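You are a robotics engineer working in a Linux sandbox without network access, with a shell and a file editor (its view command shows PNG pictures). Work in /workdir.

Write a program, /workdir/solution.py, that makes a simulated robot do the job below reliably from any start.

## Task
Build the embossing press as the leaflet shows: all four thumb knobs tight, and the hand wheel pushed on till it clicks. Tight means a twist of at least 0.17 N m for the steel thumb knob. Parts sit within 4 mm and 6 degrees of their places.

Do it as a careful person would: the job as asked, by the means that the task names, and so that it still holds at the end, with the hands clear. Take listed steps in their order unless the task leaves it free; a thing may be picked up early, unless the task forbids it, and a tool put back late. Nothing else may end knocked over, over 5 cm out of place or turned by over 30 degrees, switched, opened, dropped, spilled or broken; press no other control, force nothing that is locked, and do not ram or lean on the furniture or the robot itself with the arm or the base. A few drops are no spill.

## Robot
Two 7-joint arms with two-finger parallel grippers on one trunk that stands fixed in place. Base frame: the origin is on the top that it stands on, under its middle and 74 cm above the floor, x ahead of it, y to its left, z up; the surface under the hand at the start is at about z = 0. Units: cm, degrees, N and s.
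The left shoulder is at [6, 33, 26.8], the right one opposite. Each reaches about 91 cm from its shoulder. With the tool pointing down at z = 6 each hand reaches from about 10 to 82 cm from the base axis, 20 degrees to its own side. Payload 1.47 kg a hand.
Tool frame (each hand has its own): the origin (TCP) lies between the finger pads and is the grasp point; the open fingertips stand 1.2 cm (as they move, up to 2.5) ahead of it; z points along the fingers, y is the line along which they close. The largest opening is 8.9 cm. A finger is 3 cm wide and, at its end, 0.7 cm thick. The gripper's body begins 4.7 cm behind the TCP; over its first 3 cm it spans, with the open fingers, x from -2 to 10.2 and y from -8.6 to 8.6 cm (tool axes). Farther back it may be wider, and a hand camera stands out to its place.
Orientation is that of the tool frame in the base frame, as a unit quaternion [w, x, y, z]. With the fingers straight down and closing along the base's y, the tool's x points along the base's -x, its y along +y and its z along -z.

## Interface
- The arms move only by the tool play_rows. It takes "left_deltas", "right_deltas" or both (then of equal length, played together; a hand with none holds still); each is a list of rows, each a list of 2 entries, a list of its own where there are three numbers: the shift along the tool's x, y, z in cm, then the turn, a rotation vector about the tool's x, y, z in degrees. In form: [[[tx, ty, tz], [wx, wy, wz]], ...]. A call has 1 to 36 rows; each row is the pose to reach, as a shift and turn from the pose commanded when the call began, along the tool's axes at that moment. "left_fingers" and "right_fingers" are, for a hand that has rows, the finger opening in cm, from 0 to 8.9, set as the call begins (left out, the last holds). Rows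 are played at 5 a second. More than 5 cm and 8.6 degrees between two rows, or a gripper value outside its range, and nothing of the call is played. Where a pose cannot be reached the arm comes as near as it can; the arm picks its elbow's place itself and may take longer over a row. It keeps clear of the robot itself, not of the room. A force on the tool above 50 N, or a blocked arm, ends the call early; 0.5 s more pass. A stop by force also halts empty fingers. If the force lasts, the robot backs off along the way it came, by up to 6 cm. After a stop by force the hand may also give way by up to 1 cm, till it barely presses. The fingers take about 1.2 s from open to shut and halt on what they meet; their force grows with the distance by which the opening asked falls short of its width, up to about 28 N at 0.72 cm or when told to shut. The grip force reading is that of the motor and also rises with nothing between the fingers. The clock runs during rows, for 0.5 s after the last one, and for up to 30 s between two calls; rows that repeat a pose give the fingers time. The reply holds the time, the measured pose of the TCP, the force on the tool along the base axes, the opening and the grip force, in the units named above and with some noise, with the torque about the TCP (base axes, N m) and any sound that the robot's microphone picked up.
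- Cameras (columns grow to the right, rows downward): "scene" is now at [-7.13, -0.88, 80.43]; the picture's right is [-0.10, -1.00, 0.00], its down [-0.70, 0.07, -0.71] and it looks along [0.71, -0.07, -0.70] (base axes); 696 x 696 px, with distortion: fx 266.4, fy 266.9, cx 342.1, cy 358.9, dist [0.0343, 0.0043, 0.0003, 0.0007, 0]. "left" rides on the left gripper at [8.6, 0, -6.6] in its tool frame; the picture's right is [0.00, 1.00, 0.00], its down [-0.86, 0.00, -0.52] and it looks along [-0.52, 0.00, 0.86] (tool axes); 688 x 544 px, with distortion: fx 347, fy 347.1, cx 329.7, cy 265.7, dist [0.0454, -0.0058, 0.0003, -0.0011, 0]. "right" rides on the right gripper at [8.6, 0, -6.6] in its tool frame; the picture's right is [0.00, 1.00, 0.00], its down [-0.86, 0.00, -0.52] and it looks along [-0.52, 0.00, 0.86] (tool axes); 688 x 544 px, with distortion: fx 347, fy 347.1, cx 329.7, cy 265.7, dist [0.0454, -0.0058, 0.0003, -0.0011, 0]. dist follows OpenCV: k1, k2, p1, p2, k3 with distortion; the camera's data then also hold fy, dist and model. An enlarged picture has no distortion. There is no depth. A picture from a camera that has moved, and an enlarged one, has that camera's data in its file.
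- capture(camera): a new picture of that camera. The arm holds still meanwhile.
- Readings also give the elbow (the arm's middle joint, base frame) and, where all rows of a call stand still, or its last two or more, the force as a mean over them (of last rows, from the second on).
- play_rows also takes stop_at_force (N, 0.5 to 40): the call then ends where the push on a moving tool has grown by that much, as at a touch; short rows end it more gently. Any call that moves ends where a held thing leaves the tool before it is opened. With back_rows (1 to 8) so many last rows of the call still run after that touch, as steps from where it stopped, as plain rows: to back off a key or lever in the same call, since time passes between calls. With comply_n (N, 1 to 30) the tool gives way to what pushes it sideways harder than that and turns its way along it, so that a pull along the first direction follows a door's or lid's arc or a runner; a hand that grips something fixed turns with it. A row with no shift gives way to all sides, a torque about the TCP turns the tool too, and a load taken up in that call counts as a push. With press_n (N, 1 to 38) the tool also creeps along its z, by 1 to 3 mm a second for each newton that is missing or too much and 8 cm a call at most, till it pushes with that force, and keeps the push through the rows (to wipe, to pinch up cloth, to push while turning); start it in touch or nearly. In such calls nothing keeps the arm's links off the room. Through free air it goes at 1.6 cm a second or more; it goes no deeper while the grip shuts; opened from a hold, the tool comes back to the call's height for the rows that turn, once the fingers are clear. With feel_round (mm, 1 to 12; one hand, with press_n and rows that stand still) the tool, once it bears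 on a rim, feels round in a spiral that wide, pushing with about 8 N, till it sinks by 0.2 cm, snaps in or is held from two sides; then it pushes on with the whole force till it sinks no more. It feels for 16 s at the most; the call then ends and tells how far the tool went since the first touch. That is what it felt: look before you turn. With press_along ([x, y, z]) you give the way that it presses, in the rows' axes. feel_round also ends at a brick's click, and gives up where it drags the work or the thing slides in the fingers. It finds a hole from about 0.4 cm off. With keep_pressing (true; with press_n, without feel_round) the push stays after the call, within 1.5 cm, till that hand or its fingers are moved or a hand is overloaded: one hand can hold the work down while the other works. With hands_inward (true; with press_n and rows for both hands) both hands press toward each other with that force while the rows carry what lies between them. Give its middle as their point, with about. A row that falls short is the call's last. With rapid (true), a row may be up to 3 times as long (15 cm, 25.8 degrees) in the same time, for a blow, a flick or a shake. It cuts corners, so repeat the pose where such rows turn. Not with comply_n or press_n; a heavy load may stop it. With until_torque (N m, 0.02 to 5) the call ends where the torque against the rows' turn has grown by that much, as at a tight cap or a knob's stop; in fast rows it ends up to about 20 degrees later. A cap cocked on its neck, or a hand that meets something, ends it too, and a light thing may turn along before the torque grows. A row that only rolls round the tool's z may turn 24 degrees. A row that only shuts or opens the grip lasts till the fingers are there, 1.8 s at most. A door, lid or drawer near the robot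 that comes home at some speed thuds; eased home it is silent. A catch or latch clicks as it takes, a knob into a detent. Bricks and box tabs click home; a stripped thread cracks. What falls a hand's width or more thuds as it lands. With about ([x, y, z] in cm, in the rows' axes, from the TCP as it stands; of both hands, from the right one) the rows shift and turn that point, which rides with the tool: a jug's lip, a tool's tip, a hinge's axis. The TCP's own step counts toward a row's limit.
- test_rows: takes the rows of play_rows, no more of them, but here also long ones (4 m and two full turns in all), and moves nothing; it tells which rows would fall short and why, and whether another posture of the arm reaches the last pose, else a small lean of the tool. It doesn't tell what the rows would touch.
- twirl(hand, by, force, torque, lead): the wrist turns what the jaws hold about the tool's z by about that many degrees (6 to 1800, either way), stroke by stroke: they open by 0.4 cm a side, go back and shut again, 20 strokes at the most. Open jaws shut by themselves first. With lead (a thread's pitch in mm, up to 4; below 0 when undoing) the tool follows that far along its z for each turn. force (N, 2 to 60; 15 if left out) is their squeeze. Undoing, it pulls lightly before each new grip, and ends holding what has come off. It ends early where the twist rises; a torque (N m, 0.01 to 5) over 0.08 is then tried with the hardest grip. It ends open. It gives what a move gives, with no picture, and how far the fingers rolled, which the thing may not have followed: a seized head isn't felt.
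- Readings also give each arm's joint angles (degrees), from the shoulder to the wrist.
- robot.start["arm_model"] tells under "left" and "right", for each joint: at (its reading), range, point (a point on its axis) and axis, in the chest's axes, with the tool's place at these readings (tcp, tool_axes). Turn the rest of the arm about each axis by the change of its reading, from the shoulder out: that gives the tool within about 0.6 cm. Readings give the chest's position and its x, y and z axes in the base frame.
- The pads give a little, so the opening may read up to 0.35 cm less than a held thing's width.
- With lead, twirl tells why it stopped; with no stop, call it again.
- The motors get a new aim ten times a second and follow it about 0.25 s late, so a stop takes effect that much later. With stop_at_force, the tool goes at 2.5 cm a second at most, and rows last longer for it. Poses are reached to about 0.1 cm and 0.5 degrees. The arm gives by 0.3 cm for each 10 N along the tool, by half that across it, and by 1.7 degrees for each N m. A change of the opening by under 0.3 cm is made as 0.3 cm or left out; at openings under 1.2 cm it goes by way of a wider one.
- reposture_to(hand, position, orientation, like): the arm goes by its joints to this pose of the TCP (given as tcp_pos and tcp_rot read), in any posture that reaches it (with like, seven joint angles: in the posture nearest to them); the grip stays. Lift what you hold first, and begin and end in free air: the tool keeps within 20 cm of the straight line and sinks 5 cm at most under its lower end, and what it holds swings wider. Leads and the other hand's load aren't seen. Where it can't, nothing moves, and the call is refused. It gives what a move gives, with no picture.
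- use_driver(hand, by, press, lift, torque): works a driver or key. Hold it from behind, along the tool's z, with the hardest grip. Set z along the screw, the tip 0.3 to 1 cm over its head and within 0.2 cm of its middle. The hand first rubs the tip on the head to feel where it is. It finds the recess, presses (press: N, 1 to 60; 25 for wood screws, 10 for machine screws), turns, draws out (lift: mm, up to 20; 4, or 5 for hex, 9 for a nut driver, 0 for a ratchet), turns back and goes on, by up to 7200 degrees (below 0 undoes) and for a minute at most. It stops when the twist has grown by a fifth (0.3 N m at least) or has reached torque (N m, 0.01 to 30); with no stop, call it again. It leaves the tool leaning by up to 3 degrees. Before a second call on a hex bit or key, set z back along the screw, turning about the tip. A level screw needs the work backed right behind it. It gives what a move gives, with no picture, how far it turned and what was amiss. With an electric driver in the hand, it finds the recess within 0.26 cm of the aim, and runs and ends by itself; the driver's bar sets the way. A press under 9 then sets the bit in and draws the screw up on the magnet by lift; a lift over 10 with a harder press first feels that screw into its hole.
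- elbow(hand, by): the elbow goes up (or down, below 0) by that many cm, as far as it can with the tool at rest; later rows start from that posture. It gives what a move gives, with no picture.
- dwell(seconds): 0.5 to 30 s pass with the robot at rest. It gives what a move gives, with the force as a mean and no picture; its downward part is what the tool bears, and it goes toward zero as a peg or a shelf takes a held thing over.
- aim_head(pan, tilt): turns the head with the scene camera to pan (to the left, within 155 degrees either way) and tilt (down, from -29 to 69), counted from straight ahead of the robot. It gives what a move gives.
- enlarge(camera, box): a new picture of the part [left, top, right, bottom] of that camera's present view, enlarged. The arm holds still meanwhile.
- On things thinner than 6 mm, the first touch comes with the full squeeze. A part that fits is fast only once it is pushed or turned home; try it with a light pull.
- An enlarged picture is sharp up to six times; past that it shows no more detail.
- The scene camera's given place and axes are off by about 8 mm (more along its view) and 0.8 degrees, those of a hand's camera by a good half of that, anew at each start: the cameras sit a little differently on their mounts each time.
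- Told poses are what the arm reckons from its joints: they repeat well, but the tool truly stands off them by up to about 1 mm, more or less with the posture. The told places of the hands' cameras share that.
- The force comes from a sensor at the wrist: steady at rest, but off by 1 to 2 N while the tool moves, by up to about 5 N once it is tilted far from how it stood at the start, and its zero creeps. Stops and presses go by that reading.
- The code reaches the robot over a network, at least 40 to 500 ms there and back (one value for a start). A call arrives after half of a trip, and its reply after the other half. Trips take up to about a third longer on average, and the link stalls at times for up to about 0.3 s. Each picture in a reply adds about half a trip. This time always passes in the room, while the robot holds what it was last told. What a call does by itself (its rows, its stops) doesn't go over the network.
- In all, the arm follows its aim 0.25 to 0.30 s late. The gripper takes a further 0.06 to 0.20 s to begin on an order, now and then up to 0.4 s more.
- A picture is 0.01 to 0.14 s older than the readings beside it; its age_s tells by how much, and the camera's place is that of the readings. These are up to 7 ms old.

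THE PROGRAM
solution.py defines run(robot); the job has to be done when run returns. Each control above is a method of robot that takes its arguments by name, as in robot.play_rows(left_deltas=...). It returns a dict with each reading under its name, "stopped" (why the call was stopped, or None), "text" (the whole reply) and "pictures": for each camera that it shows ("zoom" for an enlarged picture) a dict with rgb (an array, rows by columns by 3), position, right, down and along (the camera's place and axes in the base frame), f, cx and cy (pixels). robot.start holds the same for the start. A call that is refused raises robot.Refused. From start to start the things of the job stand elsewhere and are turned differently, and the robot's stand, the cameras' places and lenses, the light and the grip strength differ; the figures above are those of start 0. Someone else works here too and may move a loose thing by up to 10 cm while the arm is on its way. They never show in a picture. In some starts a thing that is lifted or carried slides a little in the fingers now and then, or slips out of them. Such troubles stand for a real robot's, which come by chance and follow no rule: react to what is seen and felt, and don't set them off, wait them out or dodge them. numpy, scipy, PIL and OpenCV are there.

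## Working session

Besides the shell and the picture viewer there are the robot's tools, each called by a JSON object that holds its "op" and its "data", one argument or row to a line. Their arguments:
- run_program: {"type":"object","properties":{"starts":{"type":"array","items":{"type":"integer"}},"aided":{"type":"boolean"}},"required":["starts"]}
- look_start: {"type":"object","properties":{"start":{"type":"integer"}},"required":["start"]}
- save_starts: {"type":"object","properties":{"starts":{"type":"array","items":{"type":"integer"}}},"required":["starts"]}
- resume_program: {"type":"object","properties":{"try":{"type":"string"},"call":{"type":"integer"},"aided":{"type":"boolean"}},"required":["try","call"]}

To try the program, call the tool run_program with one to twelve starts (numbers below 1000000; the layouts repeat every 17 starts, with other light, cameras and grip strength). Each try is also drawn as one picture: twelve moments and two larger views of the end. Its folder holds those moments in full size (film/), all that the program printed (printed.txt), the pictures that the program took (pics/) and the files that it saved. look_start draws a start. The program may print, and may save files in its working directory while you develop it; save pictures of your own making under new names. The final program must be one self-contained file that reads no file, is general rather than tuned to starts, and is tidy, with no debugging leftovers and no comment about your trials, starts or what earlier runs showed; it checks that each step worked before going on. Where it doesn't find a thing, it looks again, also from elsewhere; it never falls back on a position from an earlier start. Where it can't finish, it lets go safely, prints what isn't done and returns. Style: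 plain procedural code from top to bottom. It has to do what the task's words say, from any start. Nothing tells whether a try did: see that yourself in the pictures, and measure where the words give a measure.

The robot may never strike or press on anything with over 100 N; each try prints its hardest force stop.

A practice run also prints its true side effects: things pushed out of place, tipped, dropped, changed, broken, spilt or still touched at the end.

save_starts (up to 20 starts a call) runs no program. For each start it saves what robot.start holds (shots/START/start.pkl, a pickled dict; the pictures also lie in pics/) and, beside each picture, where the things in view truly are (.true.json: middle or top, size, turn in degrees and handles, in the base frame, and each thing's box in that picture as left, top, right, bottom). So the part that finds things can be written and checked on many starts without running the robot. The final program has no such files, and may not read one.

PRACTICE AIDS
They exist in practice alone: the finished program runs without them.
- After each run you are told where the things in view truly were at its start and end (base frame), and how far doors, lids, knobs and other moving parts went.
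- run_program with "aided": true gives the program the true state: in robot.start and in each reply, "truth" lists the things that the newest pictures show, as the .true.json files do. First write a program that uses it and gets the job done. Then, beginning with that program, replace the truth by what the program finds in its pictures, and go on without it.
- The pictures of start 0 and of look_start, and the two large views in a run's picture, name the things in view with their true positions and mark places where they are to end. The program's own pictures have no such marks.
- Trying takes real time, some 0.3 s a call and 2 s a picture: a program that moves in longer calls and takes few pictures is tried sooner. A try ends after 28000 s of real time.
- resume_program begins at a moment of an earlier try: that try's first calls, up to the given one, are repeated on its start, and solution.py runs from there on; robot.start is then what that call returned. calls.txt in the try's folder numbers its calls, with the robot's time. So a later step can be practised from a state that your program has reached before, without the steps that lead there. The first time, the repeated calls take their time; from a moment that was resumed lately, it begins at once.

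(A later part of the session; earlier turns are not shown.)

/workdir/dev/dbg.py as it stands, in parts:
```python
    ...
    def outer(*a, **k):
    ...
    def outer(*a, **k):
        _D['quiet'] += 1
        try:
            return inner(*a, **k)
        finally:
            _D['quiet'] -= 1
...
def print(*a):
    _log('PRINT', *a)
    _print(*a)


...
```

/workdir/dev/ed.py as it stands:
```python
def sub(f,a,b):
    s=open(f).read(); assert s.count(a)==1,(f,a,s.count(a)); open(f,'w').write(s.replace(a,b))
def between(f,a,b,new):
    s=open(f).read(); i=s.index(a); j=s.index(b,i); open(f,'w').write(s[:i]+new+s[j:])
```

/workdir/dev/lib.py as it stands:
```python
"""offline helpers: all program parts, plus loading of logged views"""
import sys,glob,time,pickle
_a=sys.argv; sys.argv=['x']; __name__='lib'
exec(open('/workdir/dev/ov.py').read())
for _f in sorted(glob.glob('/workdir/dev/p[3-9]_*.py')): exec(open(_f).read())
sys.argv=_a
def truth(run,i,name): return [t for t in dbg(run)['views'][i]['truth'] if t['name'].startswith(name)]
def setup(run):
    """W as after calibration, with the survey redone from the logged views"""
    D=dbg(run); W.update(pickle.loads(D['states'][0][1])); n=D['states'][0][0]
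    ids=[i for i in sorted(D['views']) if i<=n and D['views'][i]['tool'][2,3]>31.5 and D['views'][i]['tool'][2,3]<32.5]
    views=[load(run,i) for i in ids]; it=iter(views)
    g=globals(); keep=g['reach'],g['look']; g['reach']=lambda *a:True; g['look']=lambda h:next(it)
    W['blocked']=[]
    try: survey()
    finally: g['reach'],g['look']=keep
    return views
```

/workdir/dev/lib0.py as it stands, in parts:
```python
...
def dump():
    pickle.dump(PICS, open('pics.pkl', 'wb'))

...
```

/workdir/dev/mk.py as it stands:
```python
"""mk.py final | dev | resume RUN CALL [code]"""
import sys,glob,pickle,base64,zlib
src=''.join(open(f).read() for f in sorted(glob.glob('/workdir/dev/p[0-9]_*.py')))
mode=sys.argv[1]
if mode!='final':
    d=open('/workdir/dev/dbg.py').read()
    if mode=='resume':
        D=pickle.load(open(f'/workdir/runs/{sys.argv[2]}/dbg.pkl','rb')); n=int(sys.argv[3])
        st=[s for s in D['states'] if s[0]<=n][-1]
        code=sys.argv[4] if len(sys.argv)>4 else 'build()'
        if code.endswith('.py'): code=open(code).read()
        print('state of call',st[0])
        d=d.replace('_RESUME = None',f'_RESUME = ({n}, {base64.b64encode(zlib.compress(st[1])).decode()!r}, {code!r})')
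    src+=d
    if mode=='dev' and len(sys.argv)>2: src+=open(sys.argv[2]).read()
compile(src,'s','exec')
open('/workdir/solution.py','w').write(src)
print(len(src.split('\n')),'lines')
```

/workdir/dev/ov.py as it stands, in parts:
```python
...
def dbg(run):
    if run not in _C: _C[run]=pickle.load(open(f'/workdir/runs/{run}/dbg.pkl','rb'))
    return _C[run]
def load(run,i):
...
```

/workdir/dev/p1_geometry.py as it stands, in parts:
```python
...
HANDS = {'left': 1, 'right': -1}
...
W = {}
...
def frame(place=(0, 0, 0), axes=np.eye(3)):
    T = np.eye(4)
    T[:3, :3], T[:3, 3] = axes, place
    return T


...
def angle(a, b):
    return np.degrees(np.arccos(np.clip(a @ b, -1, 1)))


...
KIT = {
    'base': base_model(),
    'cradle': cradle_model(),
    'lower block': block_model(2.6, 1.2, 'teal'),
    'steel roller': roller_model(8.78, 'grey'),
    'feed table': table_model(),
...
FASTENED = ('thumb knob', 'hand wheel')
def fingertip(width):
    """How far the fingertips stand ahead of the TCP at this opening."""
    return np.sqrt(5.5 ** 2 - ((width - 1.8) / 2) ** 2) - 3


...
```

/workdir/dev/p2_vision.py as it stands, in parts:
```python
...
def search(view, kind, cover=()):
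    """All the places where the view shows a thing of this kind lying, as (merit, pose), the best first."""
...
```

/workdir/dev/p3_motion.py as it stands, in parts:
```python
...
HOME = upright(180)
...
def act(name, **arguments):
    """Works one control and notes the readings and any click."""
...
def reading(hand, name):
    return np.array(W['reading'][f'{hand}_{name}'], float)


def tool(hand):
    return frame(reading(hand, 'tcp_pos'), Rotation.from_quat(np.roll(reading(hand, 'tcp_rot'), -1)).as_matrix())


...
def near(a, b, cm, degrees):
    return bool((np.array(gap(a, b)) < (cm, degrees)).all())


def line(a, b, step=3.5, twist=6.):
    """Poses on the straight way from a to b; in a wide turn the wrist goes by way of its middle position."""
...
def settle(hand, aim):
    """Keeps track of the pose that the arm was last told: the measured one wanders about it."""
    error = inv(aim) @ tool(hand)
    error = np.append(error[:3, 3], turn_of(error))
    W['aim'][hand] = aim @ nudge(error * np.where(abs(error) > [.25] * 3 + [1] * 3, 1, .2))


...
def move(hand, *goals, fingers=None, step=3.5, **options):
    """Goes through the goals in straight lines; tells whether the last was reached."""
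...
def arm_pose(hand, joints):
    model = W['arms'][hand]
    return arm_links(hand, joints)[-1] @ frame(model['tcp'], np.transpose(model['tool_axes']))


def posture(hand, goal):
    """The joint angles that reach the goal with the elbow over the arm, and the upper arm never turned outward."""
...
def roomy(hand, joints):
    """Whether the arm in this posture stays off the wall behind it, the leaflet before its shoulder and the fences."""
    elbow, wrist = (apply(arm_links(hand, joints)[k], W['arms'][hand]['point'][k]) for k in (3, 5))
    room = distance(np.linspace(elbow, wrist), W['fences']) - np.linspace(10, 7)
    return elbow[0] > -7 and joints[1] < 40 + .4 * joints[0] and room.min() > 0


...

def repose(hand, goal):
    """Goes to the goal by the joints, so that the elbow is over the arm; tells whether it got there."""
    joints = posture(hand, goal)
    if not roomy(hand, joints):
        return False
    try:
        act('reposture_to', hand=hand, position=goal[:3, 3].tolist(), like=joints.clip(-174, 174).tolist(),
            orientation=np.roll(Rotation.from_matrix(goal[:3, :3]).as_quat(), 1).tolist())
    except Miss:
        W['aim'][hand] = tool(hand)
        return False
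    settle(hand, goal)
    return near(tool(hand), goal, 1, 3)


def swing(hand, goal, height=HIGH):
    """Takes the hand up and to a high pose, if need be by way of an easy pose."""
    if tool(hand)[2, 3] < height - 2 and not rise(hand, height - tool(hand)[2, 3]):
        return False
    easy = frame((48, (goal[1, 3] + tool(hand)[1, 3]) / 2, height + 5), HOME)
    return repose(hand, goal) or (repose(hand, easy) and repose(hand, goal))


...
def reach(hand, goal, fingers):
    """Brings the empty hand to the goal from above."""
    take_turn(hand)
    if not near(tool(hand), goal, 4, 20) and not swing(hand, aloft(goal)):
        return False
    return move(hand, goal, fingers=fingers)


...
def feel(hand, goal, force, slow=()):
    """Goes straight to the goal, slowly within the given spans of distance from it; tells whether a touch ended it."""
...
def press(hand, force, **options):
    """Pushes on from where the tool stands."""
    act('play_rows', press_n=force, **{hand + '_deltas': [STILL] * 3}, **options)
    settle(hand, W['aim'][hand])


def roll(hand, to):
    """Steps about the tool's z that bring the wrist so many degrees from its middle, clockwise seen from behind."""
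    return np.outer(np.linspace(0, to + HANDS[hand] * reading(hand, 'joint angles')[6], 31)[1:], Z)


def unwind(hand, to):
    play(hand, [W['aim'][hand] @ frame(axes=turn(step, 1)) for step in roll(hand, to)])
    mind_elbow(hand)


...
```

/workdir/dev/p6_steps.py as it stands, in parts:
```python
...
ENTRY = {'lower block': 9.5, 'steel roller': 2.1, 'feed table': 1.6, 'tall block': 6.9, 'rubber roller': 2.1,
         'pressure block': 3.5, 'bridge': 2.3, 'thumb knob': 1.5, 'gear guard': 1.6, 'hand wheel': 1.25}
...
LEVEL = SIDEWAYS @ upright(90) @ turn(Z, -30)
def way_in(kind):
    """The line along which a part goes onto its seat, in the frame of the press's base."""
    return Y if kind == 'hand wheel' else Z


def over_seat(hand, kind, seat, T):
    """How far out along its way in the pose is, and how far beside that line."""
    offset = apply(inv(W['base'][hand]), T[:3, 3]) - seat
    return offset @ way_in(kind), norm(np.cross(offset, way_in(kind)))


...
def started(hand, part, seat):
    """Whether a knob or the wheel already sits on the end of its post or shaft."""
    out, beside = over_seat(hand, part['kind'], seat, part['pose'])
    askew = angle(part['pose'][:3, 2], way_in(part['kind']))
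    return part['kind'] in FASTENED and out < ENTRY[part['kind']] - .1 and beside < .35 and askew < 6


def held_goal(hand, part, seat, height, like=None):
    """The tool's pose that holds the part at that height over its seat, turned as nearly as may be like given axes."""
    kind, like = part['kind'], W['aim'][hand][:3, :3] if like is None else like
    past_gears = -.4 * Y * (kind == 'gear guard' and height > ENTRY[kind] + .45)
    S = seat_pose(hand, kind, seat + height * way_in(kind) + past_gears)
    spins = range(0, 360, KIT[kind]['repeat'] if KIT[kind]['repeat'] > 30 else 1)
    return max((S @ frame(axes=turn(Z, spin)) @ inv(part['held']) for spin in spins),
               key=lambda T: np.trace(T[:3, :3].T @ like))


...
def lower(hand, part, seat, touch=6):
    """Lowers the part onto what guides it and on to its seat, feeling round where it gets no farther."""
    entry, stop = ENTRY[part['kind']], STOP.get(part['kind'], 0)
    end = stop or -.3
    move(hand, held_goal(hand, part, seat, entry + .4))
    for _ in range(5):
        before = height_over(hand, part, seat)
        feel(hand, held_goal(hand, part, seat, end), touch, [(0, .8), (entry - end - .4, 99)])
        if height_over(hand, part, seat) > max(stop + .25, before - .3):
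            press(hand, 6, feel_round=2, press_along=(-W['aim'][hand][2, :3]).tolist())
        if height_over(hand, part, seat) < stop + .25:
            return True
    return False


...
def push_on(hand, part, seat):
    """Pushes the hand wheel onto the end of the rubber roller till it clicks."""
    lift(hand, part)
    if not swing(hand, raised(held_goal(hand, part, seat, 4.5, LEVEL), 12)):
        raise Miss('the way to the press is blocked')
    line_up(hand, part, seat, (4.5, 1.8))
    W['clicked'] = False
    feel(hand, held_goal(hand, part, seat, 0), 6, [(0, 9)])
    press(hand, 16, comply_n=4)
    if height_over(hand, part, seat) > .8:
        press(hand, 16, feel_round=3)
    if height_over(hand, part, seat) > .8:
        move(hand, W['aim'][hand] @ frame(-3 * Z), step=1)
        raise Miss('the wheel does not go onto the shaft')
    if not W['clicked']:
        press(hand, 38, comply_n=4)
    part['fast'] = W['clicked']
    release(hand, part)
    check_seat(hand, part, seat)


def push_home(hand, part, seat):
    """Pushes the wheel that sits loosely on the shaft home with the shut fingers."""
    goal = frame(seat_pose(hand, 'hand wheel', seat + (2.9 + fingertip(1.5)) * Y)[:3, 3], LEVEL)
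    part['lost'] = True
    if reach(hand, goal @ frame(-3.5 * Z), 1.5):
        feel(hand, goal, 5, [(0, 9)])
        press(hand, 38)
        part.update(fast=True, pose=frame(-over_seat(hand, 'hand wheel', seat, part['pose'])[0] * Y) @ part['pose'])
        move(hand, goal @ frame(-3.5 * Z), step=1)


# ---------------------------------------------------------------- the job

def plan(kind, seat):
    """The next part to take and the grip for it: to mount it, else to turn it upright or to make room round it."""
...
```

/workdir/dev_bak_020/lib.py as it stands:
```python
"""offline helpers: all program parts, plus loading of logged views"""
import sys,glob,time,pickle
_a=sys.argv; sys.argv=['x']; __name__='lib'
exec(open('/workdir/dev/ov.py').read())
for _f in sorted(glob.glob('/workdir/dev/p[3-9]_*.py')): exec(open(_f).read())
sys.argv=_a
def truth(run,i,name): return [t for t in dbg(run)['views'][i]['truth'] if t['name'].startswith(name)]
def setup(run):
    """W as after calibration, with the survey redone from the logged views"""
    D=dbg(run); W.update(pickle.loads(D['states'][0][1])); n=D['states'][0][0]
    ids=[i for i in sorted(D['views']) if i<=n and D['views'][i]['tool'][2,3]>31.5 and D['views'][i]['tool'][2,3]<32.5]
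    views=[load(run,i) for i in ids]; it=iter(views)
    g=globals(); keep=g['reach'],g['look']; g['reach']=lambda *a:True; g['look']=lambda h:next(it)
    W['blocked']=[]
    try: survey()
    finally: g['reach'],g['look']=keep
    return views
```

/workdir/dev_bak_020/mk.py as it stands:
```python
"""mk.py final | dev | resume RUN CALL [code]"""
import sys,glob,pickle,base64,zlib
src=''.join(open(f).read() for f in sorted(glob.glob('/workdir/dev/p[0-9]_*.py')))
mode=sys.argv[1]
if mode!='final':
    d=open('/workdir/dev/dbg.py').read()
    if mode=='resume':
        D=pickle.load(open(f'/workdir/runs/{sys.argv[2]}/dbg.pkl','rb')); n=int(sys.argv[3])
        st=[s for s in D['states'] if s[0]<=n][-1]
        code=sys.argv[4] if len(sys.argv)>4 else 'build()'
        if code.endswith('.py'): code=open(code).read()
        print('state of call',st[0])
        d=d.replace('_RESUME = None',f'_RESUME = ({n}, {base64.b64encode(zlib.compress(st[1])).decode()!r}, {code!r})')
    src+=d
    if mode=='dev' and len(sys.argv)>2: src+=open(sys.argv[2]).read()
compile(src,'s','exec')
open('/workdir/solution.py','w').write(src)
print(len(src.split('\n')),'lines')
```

```bash
cd /workdir; grep -B3 "leant" runs/021_start106/log.txt | sed -E 's/ like=\[[^]]*\]//; s/ orientation=\[[^]]*\]//' | cut -c1-330; head -5 runs/021_start101/calls.txt | cut -c1-200; grep -n "^53[0-3]" runs/021_start101/calls.txt | cut -c1-250
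cat > dev/r1.py <<'E'
exec(open('/workdir/dev/lib.py').read())
import re
rows=[]
for run in sys.argv[1:]:
    run=run.split('/')[-1]
    D=dbg(run); W.clear(); W.update(pickle.loads(D['states'][0][1])); last={}; tprev=0
    times={}
    for l in open(f'/workdir/runs/{run}/calls.txt'):
        m=re.match(r'\s*(\d+)\D+?([\d.]+)',l)
        if m: times[int(m[1])]=float(m[2])
    for l in open(f'/workdir/runs/{run}/log.txt'):
        m=re.match(r'\s*#(\d+) t(\d+) ([lr]) (\w*).* j\[([^]]*)\]',l)
        if not m: continue
        n=int(m[1]); hand={'l':'left','r':'right'}[m[3]]; j=np.array(m[5].split(),float)
        if m[4]=='reposture_to' and hand in last:
            like=np.array(re.search(r'like=\[([^]]*)\]',l)[1].split(','),float)
            a=last[hand]; b=like if 'stopped' in l else j
            P=np.array([arm_pose(hand,a+t*(b-a))[:3,3] for t in np.linspace(0,1,21)])
            sink=min(P[0,2],P[-1,2])-P[:,2].min(); dev=norm(P-np.linspace(P[0],P[-1],21),axis=1).max()
            rows.append((run,n,hand[0],times.get(n,0)-times.get(n-1,0),abs(b-a).max(),sink,dev,'leant' in l,a,b))
        last[hand]=j
pickle.dump(rows,open('/tmp/r1.pkl','wb'))
print(len(rows))
for r in sorted(rows,key=lambda r:-r[5])[:25]: print(r[0],r[1],r[2],'dt %.1f dj %.0f sink %.1f dev %.1f'%r[3:7],r[7])
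E
python3 dev/r1.py runs/02[01]_* runs/019_*
```

```text
  #447 t1097 l  deltas=2 -> [43.99  0.92 14.44] rel[  -0.5    0.2 -157.3] F[ 0.   0.4 -0.4] M[-0.05 -0.02 -0.01] w3.23 g0.0 j[   3   14   39  118  -11   52 -109] el[17. 29. 54.] e[-0.12  0.08  0.01]
  #448 t1102 l  deltas=26 -> [43.94  0.89 14.44] rel[ 0.1  0.5 11. ] F[ 0.   0.4 -0.4] M[-0.06 -0.02 -0.01] w3.23 g0.1 j[ 21  12  20 118  -5  52  55] el[15. 27. 54.] e[-0.14  0.04  0.01]
  #449 t1104 l  deltas=4 -> [44.02  0.9  14.48] rel[ 0.   0.1 36.8] F[-0.1  0.3 -0.4] M[-0.06 -0.03 -0.02] w3.23 g0.1 j[ 24  11  17 118  -4  51  80] el[15. 27. 55.] e[-0.06  0.05  0.05]
  #450 t1169 l twirl by=1440 force=15 torque=0.25 lead=1.25 -> [44.05  0.97 14.07] rel[ -0.7  -1.  126.3] F[ 0.   0.1 -0.5] M[-0.02 -0.04 -0.01] w3.72 g0.0 j[ -18   22   63  118  -26   54 -175] el[20. 33. 53.] the left upper arm leant on something, up to 10 N | fingers rolled: 1170.0 | strokes: 7
1 4.0 s reposture_to
2 5.2 s play_rows
3 5.4 s capture
4 10.2 s reposture_to
5 11.5 s play_rows
530:530 1404.3 s capture
531:531 1408.1 s reposture_to
532:532 1410.7 s reposture_to
533:533 1411.8 s reposture_to
2796
021_start107 601 l dt 4.6 dj 180 sink 8.6 dev 13.7 False
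021_start103 483 l dt 4.5 dj 180 sink 8.3 dev 13.9 False
021_start104 523 l dt 4.2 dj 159 sink 7.1 dev 11.7 False
020_start80 499 l dt 3.8 dj 150 sink 6.7 dev 11.7 False
021_start94 488 l dt 4.9 dj 129 sink 6.7 dev 10.6 False
019_start80 466 l dt 3.9 dj 150 sink 6.6 dev 11.8 False
020_start77 453 l dt 3.9 dj 97 sink 6.3 dev 10.0 False
020_start80 486 l dt 3.5 dj 96 sink 6.3 dev 10.0 False
019_start80 453 l dt 3.5 dj 96 sink 6.2 dev 9.9 False
020_start77 465 l dt 4.0 dj 146 sink 6.1 dev 9.6 False
021_start94 480 l dt 3.8 dj 111 sink 6.1 dev 10.6 False
021_start101 531 l dt 3.8 dj 137 sink 6.0 dev 9.7 True
020_start84 476 l dt 3.9 dj 153 sink 6.0 dev 9.7 False
020_start76 510 l dt 5.1 dj 147 sink 5.9 dev 9.9 False
020_start97 597 l dt 4.4 dj 97 sink 5.8 dev 9.9 False
021_start109 477 l dt 4.0 dj 118 sink 5.7 dev 9.8 False
020_start81 476 l dt 3.3 dj 104 sink 5.7 dev 9.4 False
020_start87 486 l dt 3.5 dj 104 sink 5.7 dev 9.5 False
019_start75 614 l dt 3.7 dj 105 sink 5.6 dev 9.5 False
020_start84 464 l dt 3.5 dj 104 sink 5.6 dev 9.3 False
019_start71 479 l dt 3.5 dj 104 sink 5.6 dev 9.2 False
020_start83 481 l dt 4.3 dj 166 sink 5.5 dev 9.6 False
019_start74 455 l dt 3.7 dj 105 sink 5.5 dev 9.4 False
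020_start76 548 l dt 4.0 dj 162 sink 5.5 dev 9.5 False
021_start102 462 l dt 4.0 dj 118 sink 5.4 dev 9.9 False
```

```bash
cd /workdir; cat > dev/r2.py <<'E'
import pickle,numpy as np
import matplotlib
E
python3 - <<'E'
import pickle,numpy as np,cv2
R=pickle.load(open('/tmp/r1.pkl','rb'))
im=np.full((600,1000,3),255,np.uint8)
for r in R:
    c=(0,0,255) if r[5]>5 else (0,160,255) if r[5]>3.5 else (160,160,160)
    cv2.circle(im,(int(r[4]*3),int(600-r[3]*70)),2 if r[5]<3.5 else 3,c,-1)
for k in range(9): cv2.putText(im,str(k),(2,600-k*70),0,.5,0)
for k in range(0,330,50): cv2.putText(im,str(k),(k*3,595),0,.5,0)
cv2.imwrite('/workdir/v/a.png',im)
s=np.array([r[5] for r in R]); print(np.histogram(s,[-1,1,2,3,4,4.5,5,5.5,6,9])[0], max(r[6] for r in R))
for r in [r for r in R if r[5]>3.5][::6]: print(r[0],r[1],r[2],'dt %.1f dj %.0f sink %.1f dev %.1f'%r[3:7],r[8].round(),r[9].round())
E
```

```text
[2703   26   15    0    0    9   22    9   12] 13.851469838204029
020_start76 504 l dt 3.5 dj 116 sink 4.8 dev 9.5 [ 10.   4.  -4. 113.   0.  63.  -9.] [  10.   11.  -14.  144.   88.   94. -125.]
020_start80 486 l dt 3.5 dj 96 sink 6.3 dev 10.0 [  9.  10. -28. 108.   5.  64. -36.] [  12.   30.  -50.  128.   69.  124. -132.]
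020_start84 464 l dt 3.5 dj 104 sink 5.6 dev 9.3 [ 11.   5. -17. 113.   2.  63. -22.] [   9.   16.  -30.  139.   75.  106. -126.]
020_start87 486 l dt 3.5 dj 104 sink 5.7 dev 9.5 [  9.   5. -15. 113.   1.  63. -22.] [   9.   16.  -30.  139.   75.  106. -126.]
021_start101 531 l dt 3.8 dj 137 sink 6.0 dev 9.7 [   9.   12.  -30.  140.   74.  105. -123.] [ 14.  -8.  -0. 128.   0.  60.  14.]
021_start104 523 l dt 4.2 dj 159 sink 7.1 dev 11.7 [   4.   16.  -34.  135.   69.  111. -125.] [ 26. -31.   0. 154. -12.  42.  34.]
021_start108 553 l dt 3.8 dj 118 sink 5.3 dev 10.0 [ 18.   5. -11. 112.   1.  63.  -8.] [  10.   16.  -31.  140.   75.  106. -126.]
019_start69 437 l dt 3.6 dj 116 sink 4.9 dev 9.5 [  9.   5.  -3. 112.   0.  63.  -9.] [   9.   11.  -13.  144.   88.   94. -125.]
019_start76 455 l dt 3.5 dj 116 sink 5.3 dev 9.6 [ 12.   5.  -6. 113.   0.  62.  -9.] [   9.   11.  -13.  144.   88.   94. -125.]
```

View /workdir/v/a.png

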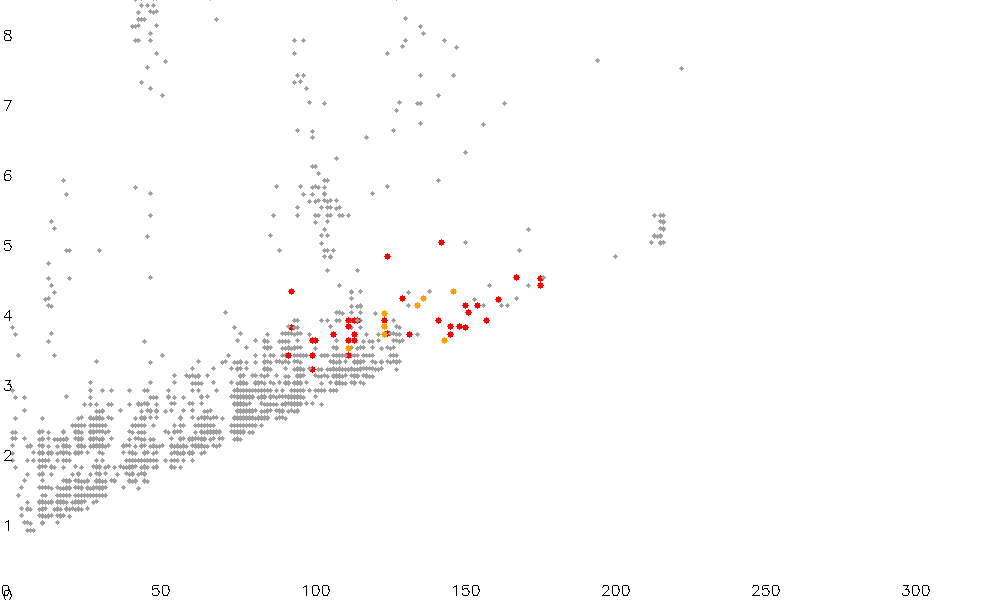

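```bash
cd /workdir; for r in 021_start{106,100,101,94}; do echo == $r; grep -B1 " l twirl" runs/$r/log.txt | grep -v "^--" | sed -E 's/ F\[.* j\[/ j[/; s/by=1440.*lead=1.25//; s/ e\[[^]]*\]//' | cut -c1-215; done
```

```text
== 021_start106
  #344 t560 l  deltas=3 -> [ 38.85 -14.66  14.5 ] rel[-0.1 -0.1 11.8] j[43 26 15 97 -8 58 72] el[18. 20. 51.]
  #345 t623 l twirl  -> [ 38.88 -14.56  14.14] rel[ -0.8   1.  121.6] j[  13   36   53   97  -32   62 -163] el[24. 24. 49.] fingers rolled: 1150.0 | strokes: 7
  #347 t630 l  deltas=10 -> [ 38.84 -14.62  14.23] rel[-0.8 -0.2  9.9] j[47 25 10 99 -5 56 68] el[17. 20. 51.]
  #348 t690 l twirl  -> [ 38.86 -14.57  13.83] rel[ -0.5  -1.1 -77.5] j[ 35  27  24  99 -13  56 -14] el[19. 21. 51.] fingers rolled: 793.0 | strokes: 7 | stopped: the twist at the wrist rose to the torque asked for
  #388 t758 l  deltas=3 -> [ 44.04 -14.67  14.5 ] rel[-0.  -0.1 16.6] j[43 32 11 88 -7 61 72] el[20. 19. 49.]
  #389 t822 l twirl  -> [ 44.02 -14.6   14.15] rel[ -0.8  -0.4 126.1] j[  16   41   48   88  -33   66 -163] el[26. 23. 47.] fingers rolled: 1150.0 | strokes: 7
  #391 t829 l  deltas=10 -> [ 44.1  -14.59  14.1 ] rel[-0.1 -0.9 14.2] j[48 31  5 89 -4 59 68] el[19. 18. 49.]
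  #392 t888 l twirl  -> [ 44.02 -14.62  14.01] rel[  0.7  -1.1 -73.2] j[ 36  32  19  89 -13  60 -14] el[21. 20. 49.] fingers rolled: 793.0 | strokes: 7 | stopped: the twist at the wrist rose to the torque asked for
  #418 t933 l  deltas=5 -> [38.81  0.85 14.45] rel[ 0.2  0.2 38.6] j[ 24   5  20 126  -2  50  84] el[12. 28. 56.]
  #419 t998 l twirl  -> [38.92  0.98 14.08] rel[ -0.8  -0.6 158.7] j[  15    5   30  127   -4   48 -154] el[12. 29. 56.] fingers rolled: 1140.0 | strokes: 7
  #421 t1005 l  deltas=9 -> [38.89  1.   14.06] rel[-0.  -0.7 37.7] j[ 26   4  19 127  -3  48  84] el[12. 28. 56.]
  #422 t1056 l twirl  -> [38.8   0.96 13.77] rel[   1.4   -0.2 -147.8] j[  18    5   27  128   -4   47 -100] el[12. 28. 56.] fingers rolled: 729.0 | strokes: 6 | stopped: the twist at the wrist rose to the torque as
  #449 t1104 l  deltas=4 -> [44.02  0.9  14.48] rel[ 0.   0.1 36.8] j[ 24  11  17 118  -4  51  80] el[15. 27. 55.]
  #450 t1169 l twirl  -> [44.05  0.97 14.07] rel[ -0.7  -1.  126.3] j[ -18   22   63  118  -26   54 -175] el[20. 33. 53.] the left upper arm leant on something, up to 10 N | fingers rolled: 1170.0 | strokes: 7
  #452 t1177 l  deltas=11 -> [44.11  0.92 14.06] rel[ 0.3 -0.9 26.8] j[ 17  12  24 118  -8  50  73] el[16. 28. 55.]
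  #453 t1227 l twirl  -> [44.01  0.97 13.76] rel[   1.4   -0.2 -153. ] j[  -1   15   44  119  -14   50 -102] el[17. 30. 54.] fingers rolled: 762.0 | strokes: 6 | stopped: the twist at the wrist rose to the torque as
== 021_start100
  #333 t551 l  deltas=3 -> [ 38.79 -14.62  14.39] rel[ 0.2  0.2 12.7] j[44 26 14 97 -7 58 73] el[18. 20. 51.]
  #334 t615 l twirl  -> [ 38.86 -14.64  14.04] rel[ -0.7   0.4 122.5] j[  14   36   52   97  -32   62 -162] el[24. 24. 48.] fingers rolled: 1150.0 | strokes: 7
  #336 t622 l  deltas=10 -> [ 38.86 -14.6   14.02] rel[-0.8 -0.3  9.6] j[47 25 10 99 -5 56 68] el[17. 20. 51.]
  #337 t682 l twirl  -> [ 38.85 -14.56  13.81] rel[ -0.   -0.6 -85.7] j[ 34  27  25  98 -14  57 -22] el[19. 21. 51.] fingers rolled: 793.0 | strokes: 7 | stopped: the twist at the wrist rose to the torque asked for
  #377 t750 l  deltas=3 -> [ 43.82 -14.62  14.48] rel[ 0.3  0.2 15.7] j[42 32 12 88 -7 62 72] el[20. 19. 49.]
  #378 t814 l twirl  -> [ 44.09 -14.66  14.15] rel[ -0.4   0.6 125. ] j[  15   42   49   87  -33   66 -164] el[26. 23. 46.] fingers rolled: 1150.0 | strokes: 7
  #380 t821 l  deltas=10 -> [ 44.07 -14.7   14.14] rel[-0.5 -0.1 14.8] j[47 31  5 89 -3 60 68] el[19. 18. 49.]
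  #381 t880 l twirl  -> [ 44.07 -14.65  13.98] rel[ -0.1  -0.4 -78.2] j[ 35  33  21  88 -13  60 -19] el[21. 20. 49.] fingers rolled: 793.0 | strokes: 7 | stopped: the twist at the wrist rose to the torque asked for
  #407 t927 l  deltas=5 -> [38.65  1.04 14.52] rel[ 0.5  0.4 38.4] j[ 24   4  20 126  -2  50  84] el[12. 28. 56.]
  #408 t992 l twirl  -> [38.88  0.9  14.15] rel[  0.6  -1.8 158.2] j[  14    6   31  126   -5   50 -154] el[13. 28. 56.] fingers rolled: 1140.0 | strokes: 7
  #410 t999 l  deltas=9 -> [38.89  0.99 14.22] rel[ 1.5 -0.1 36.7] j[ 26   5  18 126  -3  51  83] el[12. 28. 56.]
  #411 t1057 l twirl  -> [38.89  0.93 13.87] rel[   0.5    1.5 -160.1] j[  16    6   29  126   -5   49 -112] el[12. 28. 56.] fingers rolled: 729.0 | strokes: 7 | stopped: the twist at the wrist rose to the torque as
  #438 t1106 l  deltas=4 -> [43.84  0.96 14.51] rel[ 0.3  0.1 36.4] j[ 22  11  19 118  -5  52  80] el[15. 27. 55.]
  #439 t1171 l twirl  -> [44.03  0.95 14.28] rel[ -0.4  -1.  125.7] j[ -18   23   64  117  -26   55 -175] el[20. 33. 53.] fingers rolled: 1170.0 | strokes: 7
  #441 t1179 l  deltas=11 -> [43.98  0.95 14.3 ] rel[ 0.3 -0.6 25.7] j[ 16  12  25 118  -7  51  71] el[16. 28. 54.]
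  #442 t1229 l twirl  -> [44.07  1.   14.19] rel[   1.1    0.3 -155.2] j[  -2   15   44  118  -14   52 -105] el[17. 30. 54.] fingers rolled: 763.0 | strokes: 6 | stopped: the twist at the wrist rose to the torque as
== 021_start101
  #358 t610 l  deltas=4 -> [38.8  -4.52 14.4 ] rel[-0.1  0.2 28.4] j[ 32  11  17 118  -4  51  80] el[14. 26. 55.]
  #359 t677 l twirl  -> [38.9  -4.59 14.02] rel[ -0.1  -0.3 117.3] j[  -9   23   63  117  -26   55 -175] el[20. 30. 53.] fingers rolled: 1170.0 | strokes: 7
  #361 t684 l  deltas=11 -> [38.9  -4.54 14.04] rel[-0.  -0.1 17.8] j[ 26  12  24 118  -7  51  71] el[15. 26. 54.]
  #362 t735 l twirl  -> [38.86 -4.62 13.65] rel[   0.3    0.4 -138.3] j[ 11  16  40 118 -13  51 -80] el[17. 28. 54.] fingers rolled: 748.0 | strokes: 6 | stopped: the twist at the wrist rose to the torque asked for
  #411 t823 l  deltas=3 -> [44.   -4.54 14.41] rel[-0.1  0.1 22.5] j[ 24  18  22 109  -8  54  73] el[18. 26. 53.]
  #412 t889 l twirl  -> [44.07 -4.61 13.95] rel[ -0.3  -0.8 121.8] j[  -2   28   54  108  -27   58 -175] el[23. 29. 51.] fingers rolled: 1160.0 | strokes: 7
  #414 t896 l  deltas=11 -> [44.   -4.59 13.93] rel[ 0.2 -0.7 21.8] j[ 33  18  13 110  -6  53  71] el[17. 24. 53.]
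  #415 t947 l twirl  -> [44.01 -4.58 13.46] rel[ -0.9   0.  176.7] j[   7   23   42  110  -19   54 -125] el[20. 28. 52.] fingers rolled: 762.0 | strokes: 6 | stopped: the twist at the wrist rose to the torque asked 
  #441 t996 l  deltas=5 -> [38.7  11.01 14.58] rel[ 0.   0.1 52.1] j[ 12  -8  21 140   4  48  83] el[ 6. 31. 57.]
  #442 t1061 l twirl  -> [38.85 11.01 14.16] rel[ -0.7  -0.3 171.3] j[  28   -7    6  140    1   47 -155] el[ 7. 32. 57.] fingers rolled: 1140.0 | strokes: 7
  #444 t1069 l  deltas=9 -> [38.86 11.04 14.13] rel[-0.  -0.4 51.6] j[ 12  -8  22 140   4  47  83] el[ 7. 31. 56.]
  #445 t1132 l twirl  -> [38.91 11.03 13.81] rel[   0.5   -0.1 -105. ] j[ 23  -7  11 140   1  46 -72] el[ 7. 32. 56.] fingers rolled: 931.0 | strokes: 7 | stopped: the twist at the wrist rose to the torque asked for
  #483 t1202 l  deltas=5 -> [44.01 10.97 14.4 ] rel[ 0.2 -0.  54.6] j[ 17   1  13 131   0  49  85] el[11. 30. 56.]
  #484 t1267 l twirl  -> [44.1  11.01 13.97] rel[ -0.7   0.  173.9] j[  13    1   17  132   -1   47 -156] el[11. 30. 56.] fingers rolled: 1140.0 | strokes: 7
  #486 t1274 l  deltas=9 -> [44.06 11.   13.93] rel[-0.  -0.6 54.4] j[ 16   1  15 132  -1  47  85] el[11. 30. 56.]
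  #487 t1334 l twirl  -> [44.08 11.03 13.45] rel[  0.2  -0.7 -16.9] j[ 15   1  15 132  -1  46  14] el[11. 30. 56.] fingers rolled: 782.0 | strokes: 7 | stopped: the twist at the wrist rose to the torque asked for
== 021_start94
  #321 t540 l  deltas=5 -> [38.95  5.44 14.39] rel[ 0.2 -0.2 45.8] j[ 19  -1  21 133   0  48  86] el[10. 30. 56.]
  #322 t607 l twirl  -> [38.91  5.41 14.07] rel[  0.    0.  164.9] j[  22   -1   18  133    0   48 -155] el[10. 30. 56.] fingers rolled: 1140.0 | strokes: 7
  #324 t614 l  deltas=9 -> [38.91  5.37 14.14] rel[ 0.2 -0.2 45.5] j[ 20  -1  20 133   0  48  86] el[10. 30. 56.]
  #325 t676 l twirl  -> [38.92  5.39 13.89] rel[  0.5   0.4 -74.2] j[ 21   0  19 133   0  48 -34] el[10. 30. 56.] fingers rolled: 823.0 | strokes: 7 | stopped: the twist at the wrist rose to the torque asked for
  #353 t726 l  deltas=5 -> [44.1   5.45 14.38] rel[ 0.1 -0.2 45.6] j[ 21   6  16 124  -2  50  83] el[13. 29. 55.]
  #354 t792 l twirl  -> [44.15  5.39 14.04] rel[ -0.8   0.3 165.2] j[   8    7   28  125   -4   48 -156] el[14. 29. 55.] fingers rolled: 1140.0 | strokes: 7
  #356 t799 l  deltas=9 -> [44.21  5.43 14.06] rel[-0.4 -0.5 45.6] j[ 23   6  13 125  -2  48  83] el[13. 29. 55.]
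  #357 t858 l twirl  -> [44.14  5.36 13.68] rel[  0.1  -0.7 -15.6] j[ 20   7  17 125  -3  48  23] el[14. 29. 55.] fingers rolled: 782.0 | strokes: 7 | stopped: the twist at the wrist rose to the torque asked for
  #396 t930 l  deltas=4 -> [38.91 21.1  14.42] rel[-0.  -0.2 59.7] j[ 10 -17  10 149   4  48  77] el[ 2. 33. 56.]
  #397 t997 l twirl  -> [38.91 21.01 14.12] rel[ -0.1  -0.1 139.3] j[  80  -30  -59  147  -32   54 -175] el[ 8. 46. 54.] fingers rolled: 1180.0 | strokes: 7
  #399 t1004 l  deltas=11 -> [38.93 21.01 14.13] rel[ 0.2 -0.1 39.9] j[ 36 -16 -15 148  -6  47  65] el[ 4. 36. 56.]
  #400 t1056 l twirl  -> [38.88 20.97 13.91] rel[  -0.1    0.1 -137.8] j[  53  -18  -33  148  -13   48 -107] el[ 5. 39. 56.] fingers rolled: 762.0 | strokes: 6 | stopped: the twist at the wrist rose to the torque as
  #427 t1108 l  deltas=5 -> [44.11 21.12 14.39] rel[ 0.1  0.2 66.9] j[ 12  -6   6 139   1  48  84] el[ 8. 32. 56.]
  #428 t1174 l twirl  -> [44.13 21.   13.96] rel[   0.7   -0.2 -174. ] j[  19   -6   -1  140    0   46 -156] el[ 8. 32. 56.] fingers rolled: 1140.0 | strokes: 7
  #430 t1182 l  deltas=9 -> [44.13 21.07 13.94] rel[-0.2 -0.4 67.4] j[  5  -6  13 140   2  46  84] el[ 8. 32. 56.]
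  #431 t1242 l twirl  -> [44.15 21.01 13.45] rel[-0.  -0.3 -5.4] j[  8  -6   9 140   1  45  11] el[ 8. 32. 57.] fingers rolled: 782.0 | strokes: 7 | stopped: the twist at the wrist rose to the torque asked for
```

```bash
cd /workdir/dev; python3 - <<'E'
exec(open('ed.py').read())
between('p3_motion.py','def repose(hand, goal):','def swing','''def repose(hand, goal):
    """Goes to the goal by the joints, so that the elbow is over the arm; tells whether it got there.

    A wide change of the tool's lean is made in two stages: in one, the tool would sag or the arm would sweep round.
    """
    way = line(tool(hand), goal, 1)
    stages = [way[len(way) // 2]] * int(angle(way[0][:3, 2], goal[:3, 2]) > 55) + [goal]
    postures = [posture(hand, T) for T in stages]
    if not all(roomy(hand, joints) for joints in postures):
        return False
    for T, joints in zip(stages, postures):
        try:
            act('reposture_to', hand=hand, position=T[:3, 3].tolist(), like=joints.clip(-174, 174).tolist(),
                orientation=np.roll(Rotation.from_matrix(T[:3, :3]).as_quat(), 1).tolist())
        except Miss:
            W['aim'][hand] = tool(hand)
            return False
        settle(hand, T)
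    return near(tool(hand), goal, 1, 3)


''')
sub('p3_motion.py','''def roll(hand, to):
    """Steps about the tool's z that bring the wrist so many degrees from its middle, clockwise seen from behind."""
    return np.outer(np.linspace(0, to + HANDS[hand] * reading(hand, 'joint angles')[6], 31)[1:], Z)
''','''def roll(hand, to, steps=30):
    """Steps about the tool's z that bring the wrist so many degrees from its middle, clockwise seen from behind."""
    return np.outer(np.linspace(0, to + HANDS[hand] * reading(hand, 'joint angles')[6], steps + 1)[1:], Z)
''')
sub('p3_motion.py',"for step in roll(hand, to)])","for step in roll(hand, to, 20)])")
sub('p6_steps.py','''    """Whether a knob or the wheel already sits on the end of its post or shaft."""
    out, beside = over_seat(hand, part['kind'], seat, part['pose'])
    askew = angle(part['pose'][:3, 2], way_in(part['kind']))
    return part['kind'] in FASTENED and out < ENTRY[part['kind']] - .1 and beside < .35 and askew < 6
''','''    """Whether a knob or the wheel already sits on the end of its post or shaft; there the wheel droops."""
    kind = part['kind']
    out, beside = over_seat(hand, kind, seat, part['pose'])
    leeway, lean = (.6, 25) if kind == 'hand wheel' else (.35, 6)
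    return out < ENTRY[kind] - .1 and beside < leeway and angle(part['pose'][:3, 2], way_in(kind)) < lean
''')
sub('p6_steps.py','''    spins = range(0, 360, KIT[kind]['repeat'] if KIT[kind]['repeat'] > 30 else 1)
    return max((S @''','''    if kind == 'hand wheel':
        return frame(S[:3, 3], W['base'][hand][:3, :3] @ LEVEL) @ frame(-part['held'][:3, 3])
    spins = range(0, 360, KIT[kind]['repeat'] if KIT[kind]['repeat'] > 30 else 1)
    return max((S @''')
sub('p6_steps.py',"held_goal(hand, part, seat, 4.5, LEVEL)","held_goal(hand, part, seat, 4.5)")
sub('p6_steps.py','''    for _ in range(5):
        unwind(hand, -85)
        part['fast'] = 'torque asked' in act('twirl', hand=hand, by=1440, force=15, torque=.25, lead=1.25)['text']
''','''    for _ in range(25):
        unwind(hand, -105)
        part['fast'] = 'torque asked' in act('twirl', hand=hand, by=210, force=15, torque=.25, lead=1.25)['text']
''')
between('p6_steps.py','def push_home','# ---------------------------------------------------------------- the job','''def push_home(hand, part, seat):
    """Pushes the wheel that sits loosely on the shaft home with the fingertips: a grip may give before it clicks."""
    part.update(held=frame((2.9 + fingertip(1.5)) * Z, HOME), lost=True)
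    if reach(hand, held_goal(hand, part, seat, 2.5), 1.5):
        W['clicked'] = False
        feel(hand, held_goal(hand, part, seat, 0), 5, [(0, 9)])
        for force in (16, 30, 38, 38):
            if not W['clicked']:
                press(hand, force)
        part['fast'] = W['clicked']
        move(hand, held_goal(hand, part, seat, 2.5), step=1)


''')
E
cat > r3.py <<'E'
exec(open('/workdir/dev/lib.py').read())
R=pickle.load(open('/tmp/r1.pkl','rb'))
for r in [r for r in R if r[5]>2.5][::3]:
    W.clear(); W.update(pickle.loads(dbg(r[0])['states'][0][1])); hand={'l':'left','r':'right'}[r[2]]; a,b=r[8],r[9]
    A,B=arm_pose(hand,a),arm_pose(hand,b); way=line(A,B,1); out=[]
    js=[a]+[posture(hand,way[len(way)//2])]*int(angle(way[0][:3,2],B[:3,2])>55)+[b]
    for p,q in zip(js,js[1:]):
        P=np.array([arm_pose(hand,p+t*(q-p))[:3,3] for t in np.linspace(0,1,21)]); out.append(round(min(P[0,2],P[-1,2])-P[:,2].min(),1))
    print(r[0],r[1],round(r[5],1),round(angle(A[:3,2],B[:3,2])),out,js[1].round(),all(roomy(hand,j) for j in js[1:]))
E
python3 r3.py; grep -n "STATE" ../runs/021_start107/log.txt | tail -22 | head -3;  grep -n "attempt thumb" ../runs/021_start106/log.txt
```

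```text
020_start76 504 4.8 90 [np.float64(0.6), np.float64(1.4)] [ 12. -10. -12. 141.  62.  55. -75.] True
020_start76 548 5.5 90 [np.float64(4.8), np.float64(0.1)] [ 32. -15.   0. 145.  59.  28. -38.] True
020_start80 486 6.3 90 [np.float64(1.4), np.float64(1.5)] [ 12.   3. -43. 126.  48.  77. -87.] True
020_start81 488 5.2 88 [np.float64(2.4), np.float64(0.3)] [ 15. -28.  -0. 155.  54.  42. -45.] True
020_start84 464 5.6 90 [np.float64(1.2), np.float64(1.3)] [ 12.  -6. -28. 136.  54.  66. -81.] True
020_start85 512 5.4 90 [np.float64(2.6), np.float64(0.4)] [ 15. -29.  -0. 155.  55.  42. -45.] True
020_start87 486 5.7 90 [np.float64(1.1), np.float64(1.6)] [ 12.  -7. -27. 136.  51.  65. -78.] True
020_start97 609 4.9 91 [np.float64(2.2), np.float64(0.6)] [ 12. -33. -17. 156.  41.  51. -50.] True
021_start101 531 6.0 89 [np.float64(2.8), np.float64(0.6)] [ 12. -21. -12. 148.  49.  49. -54.] True
021_start103 471 5.2 91 [np.float64(0.3), np.float64(2.0)] [ 12.  -8.  -3. 140.  66.  49. -71.] True
021_start104 523 7.1 90 [np.float64(1.4), np.float64(1.4)] [ 12. -35. -13. 162.  58.  42. -65.] True
021_start106 502 4.9 90 [np.float64(0.1), np.float64(1.9)] [ 12.  -8.  -2. 140.  66.  49. -71.] True
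021_start108 553 5.3 90 [np.float64(0.6), np.float64(1.6)] [ 12.  -9. -19. 139.  56.  59. -75.] True
021_start94 480 6.1 90 [np.float64(1.2), np.float64(1.7)] [ 12.  -3. -35. 132.  50.  70. -83.] True
021_start94 527 2.7 91 [np.float64(0.3), np.float64(0.0)] [ 12. -17. -39. 134.  40.  67. -67.] True
019_start71 479 5.6 89 [np.float64(1.0), np.float64(1.5)] [ 12.  -7. -27. 136.  51.  64. -78.] True
019_start73 463 5.3 91 [np.float64(0.7), np.float64(1.8)] [ 12.  -9. -11. 140.  60.  54. -73.] True
019_start76 455 5.3 91 [np.float64(0.7), np.float64(1.8)] [ 12.  -9. -11. 140.  60.  53. -73.] True
019_start80 466 6.6 90 [np.float64(1.5), np.float64(1.1)] [ 12. -36. -22. 161.  50.  45. -67.] True
1059:> find thumb knob STATE 543
1076:> attempt gear guard (0, -10.4, 0) STATE 554
1124:> attempt hand wheel (0, 9.1, 5.37) STATE 576
662:> attempt thumb knob (-2.6, -7.8, 8) STATE 321
737:> attempt thumb knob (2.6, -7.8, 8) STATE 363
797:> attempt thumb knob (-2.6, 7.8, 8) STATE 395
855:> attempt thumb knob (2.6, 7.8, 8) STATE 425
```

```bash
cd /workdir/dev; python3 - <<'E'
exec(open('ed.py').read())
sub('p3_motion.py','''    way = line(tool(hand), goal, 1)
    stages = [way[len(way) // 2]] * int(angle(way[0][:3, 2], goal[:3, 2]) > 55) + [goal]
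''','''    way, count = line(tool(hand), goal, 1), int(angle(tool(hand)[:3, 2], goal[:3, 2]) / 42) + 1
    stages = [piece[-1] for piece in np.array_split(way, count)]
''')
sub('p3_motion.py',"is made in two stages: in one,","is made in stages: in one go,")
s=open('p6_steps.py').read().replace("held_goal(hand, part, seat, 2.5)","held_goal(hand, part, seat, 3)"); open('p6_steps.py','w').write(s)
sub('r3.py',"js=[a]+[posture(hand,way[len(way)//2])]*int(angle(way[0][:3,2],B[:3,2])>55)+[b]","js=[a]+[posture(hand,p[-1]) for p in np.array_split(way,int(angle(A[:3,2],B[:3,2])/42)+1)[:-1]]+[b]")
E
python3 r3.py | sed 's/np.float64//g' | cut -c1-110; for r in 82 100 106 105; do grep -A1 "deltas=4 fingers=7.06" ../runs/021_start$r/log.txt | tail -1 | sed -E 's/ F\[.* j\[/ j[/' | cut -c1-170; done;  grep -A1 "deltas=4 fingers=7.06" ../runs/021_start107/log.txt | head -2 | sed -E 's/ F\[.* j\[/ j[/' | cut -c1-170; python3 mk.py resume 021_start107 611
```

```text
020_start76 504 4.8 90 [(0.0), (0.7), (0.5)] [ 12.  -9.  -9. 135.  41.  50. -51.] True
020_start76 548 5.5 90 [(1.0), (1.7), (0.1)] [ 19. -14.   0. 149.  89.  48. -84.] True
020_start80 486 6.3 90 [(0.4), (1.0), (0.4)] [ 12.   1. -38. 122.  35.  67. -70.] True
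020_start81 488 5.2 88 [(0.4), (1.4), (0.1)] [ 12. -21. -13. 154.  71.  59. -83.] True
020_start84 464 5.6 90 [(0.3), (0.8), (0.5)] [ 12.  -6. -24. 131.  37.  58. -60.] True
020_start85 512 5.4 90 [(0.4), (1.4), (0.2)] [ 12. -22. -13. 155.  72.  59. -84.] True
020_start87 486 5.7 90 [(0.3), (0.9), (0.5)] [ 12.  -6. -24. 131.  35.  58. -58.] True
020_start97 609 4.9 91 [(0.5), (0.9), (0.3)] [ 12. -20. -33. 151.  56.  68. -85.] True
021_start101 531 6.0 89 [(0.7), (1.2), (0.3)] [ 12. -15. -22. 149.  66.  65. -86.] True
021_start103 471 5.2 91 [(0.0), (1.2), (0.6)] [ 13.  -6.   0. 134.  42.  44. -43.] True
021_start104 523 7.1 90 [(0.2), (1.4), (0.4)] [ 12. -24. -27. 156.  65.  60. -90.] False
021_start106 502 4.9 90 [(0.0), (1.1), (0.5)] [ 14.  -6.   0. 133.  42.  44. -43.] True
021_start108 553 5.3 90 [(0.0), (1.0), (0.4)] [ 12.  -8. -13. 134.  39.  52. -51.] True
021_start94 480 6.1 90 [(0.3), (1.1), (0.4)] [ 12.  -5. -28. 129.  36.  60. -62.] True
021_start94 527 2.7 91 [(0.0), (0.2), (0.0)] [ 12. -10. -45. 136.  54.  80. -88.] True
019_start71 479 5.6 89 [(0.2), (0.9), (0.4)] [ 12.  -6. -23. 131.  36.  58. -58.] True
019_start73 463 5.3 91 [(0.1), (0.9), (0.5)] [ 12.  -8.  -9. 134.  40.  49. -49.] True
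019_start76 455 5.3 91 [(0.1), (1.0), (0.6)] [ 12.  -8.  -9. 134.  40.  49. -49.] True
019_start80 466 6.6 90 [(0.2), (1.3), (0.3)] [ 12. -23. -35. 154.  58.  65. -91.] False
  #486 t1325 l  deltas=5 -> [41.35  8.76  8.23] rel[-80.8 -46.5 -46.6] j[   9   34   -9  137   92   95 -140] el[27. 31. 48.] e[-0.13 -1.72  0.11]
  #500 t1319 l  deltas=5 -> [41.22  8.87  8.02] rel[-80.6 -46.9 -46.3] j[   8   34   -9  137   92   95 -141] el[27. 31. 48.] e[-0.09 -1.58  0.05]
  #511 t1316 l  deltas=5 -> [41.27  8.78  8.2 ] rel[-80.8 -46.6 -46.6] j[  10   34  -10  137   92   95 -140] el[27. 30. 48.] e[-0.22 -1.57  0.13]
  #550 t1378 l  deltas=5 -> [41.32 18.81  8.05] rel[-80.6 -46.8 -46.8] j[   6   38  -24  133   80  106 -142] el[28. 33. 47.] e[-0.12 -1.62  0.04]
  #597 t1694 l  deltas=4 fingers=7.06 -> [41.52  5.32  7.94] rel[-80.5 -47.  -46.5] j[  12   35   -7  136   97   92 -140] el[27. 29. 48.] e[ 0.05  0.   -0.11]
  #598 t1696 l  deltas=5 -> [41.34  8.77  8.13] rel[-80.7 -46.6 -46.7] j[   9   34   -9  136   92   95 -140] el[27. 31. 48.] e[-0.11 -1.55  0.08]
state of call 611
1888 lines
```

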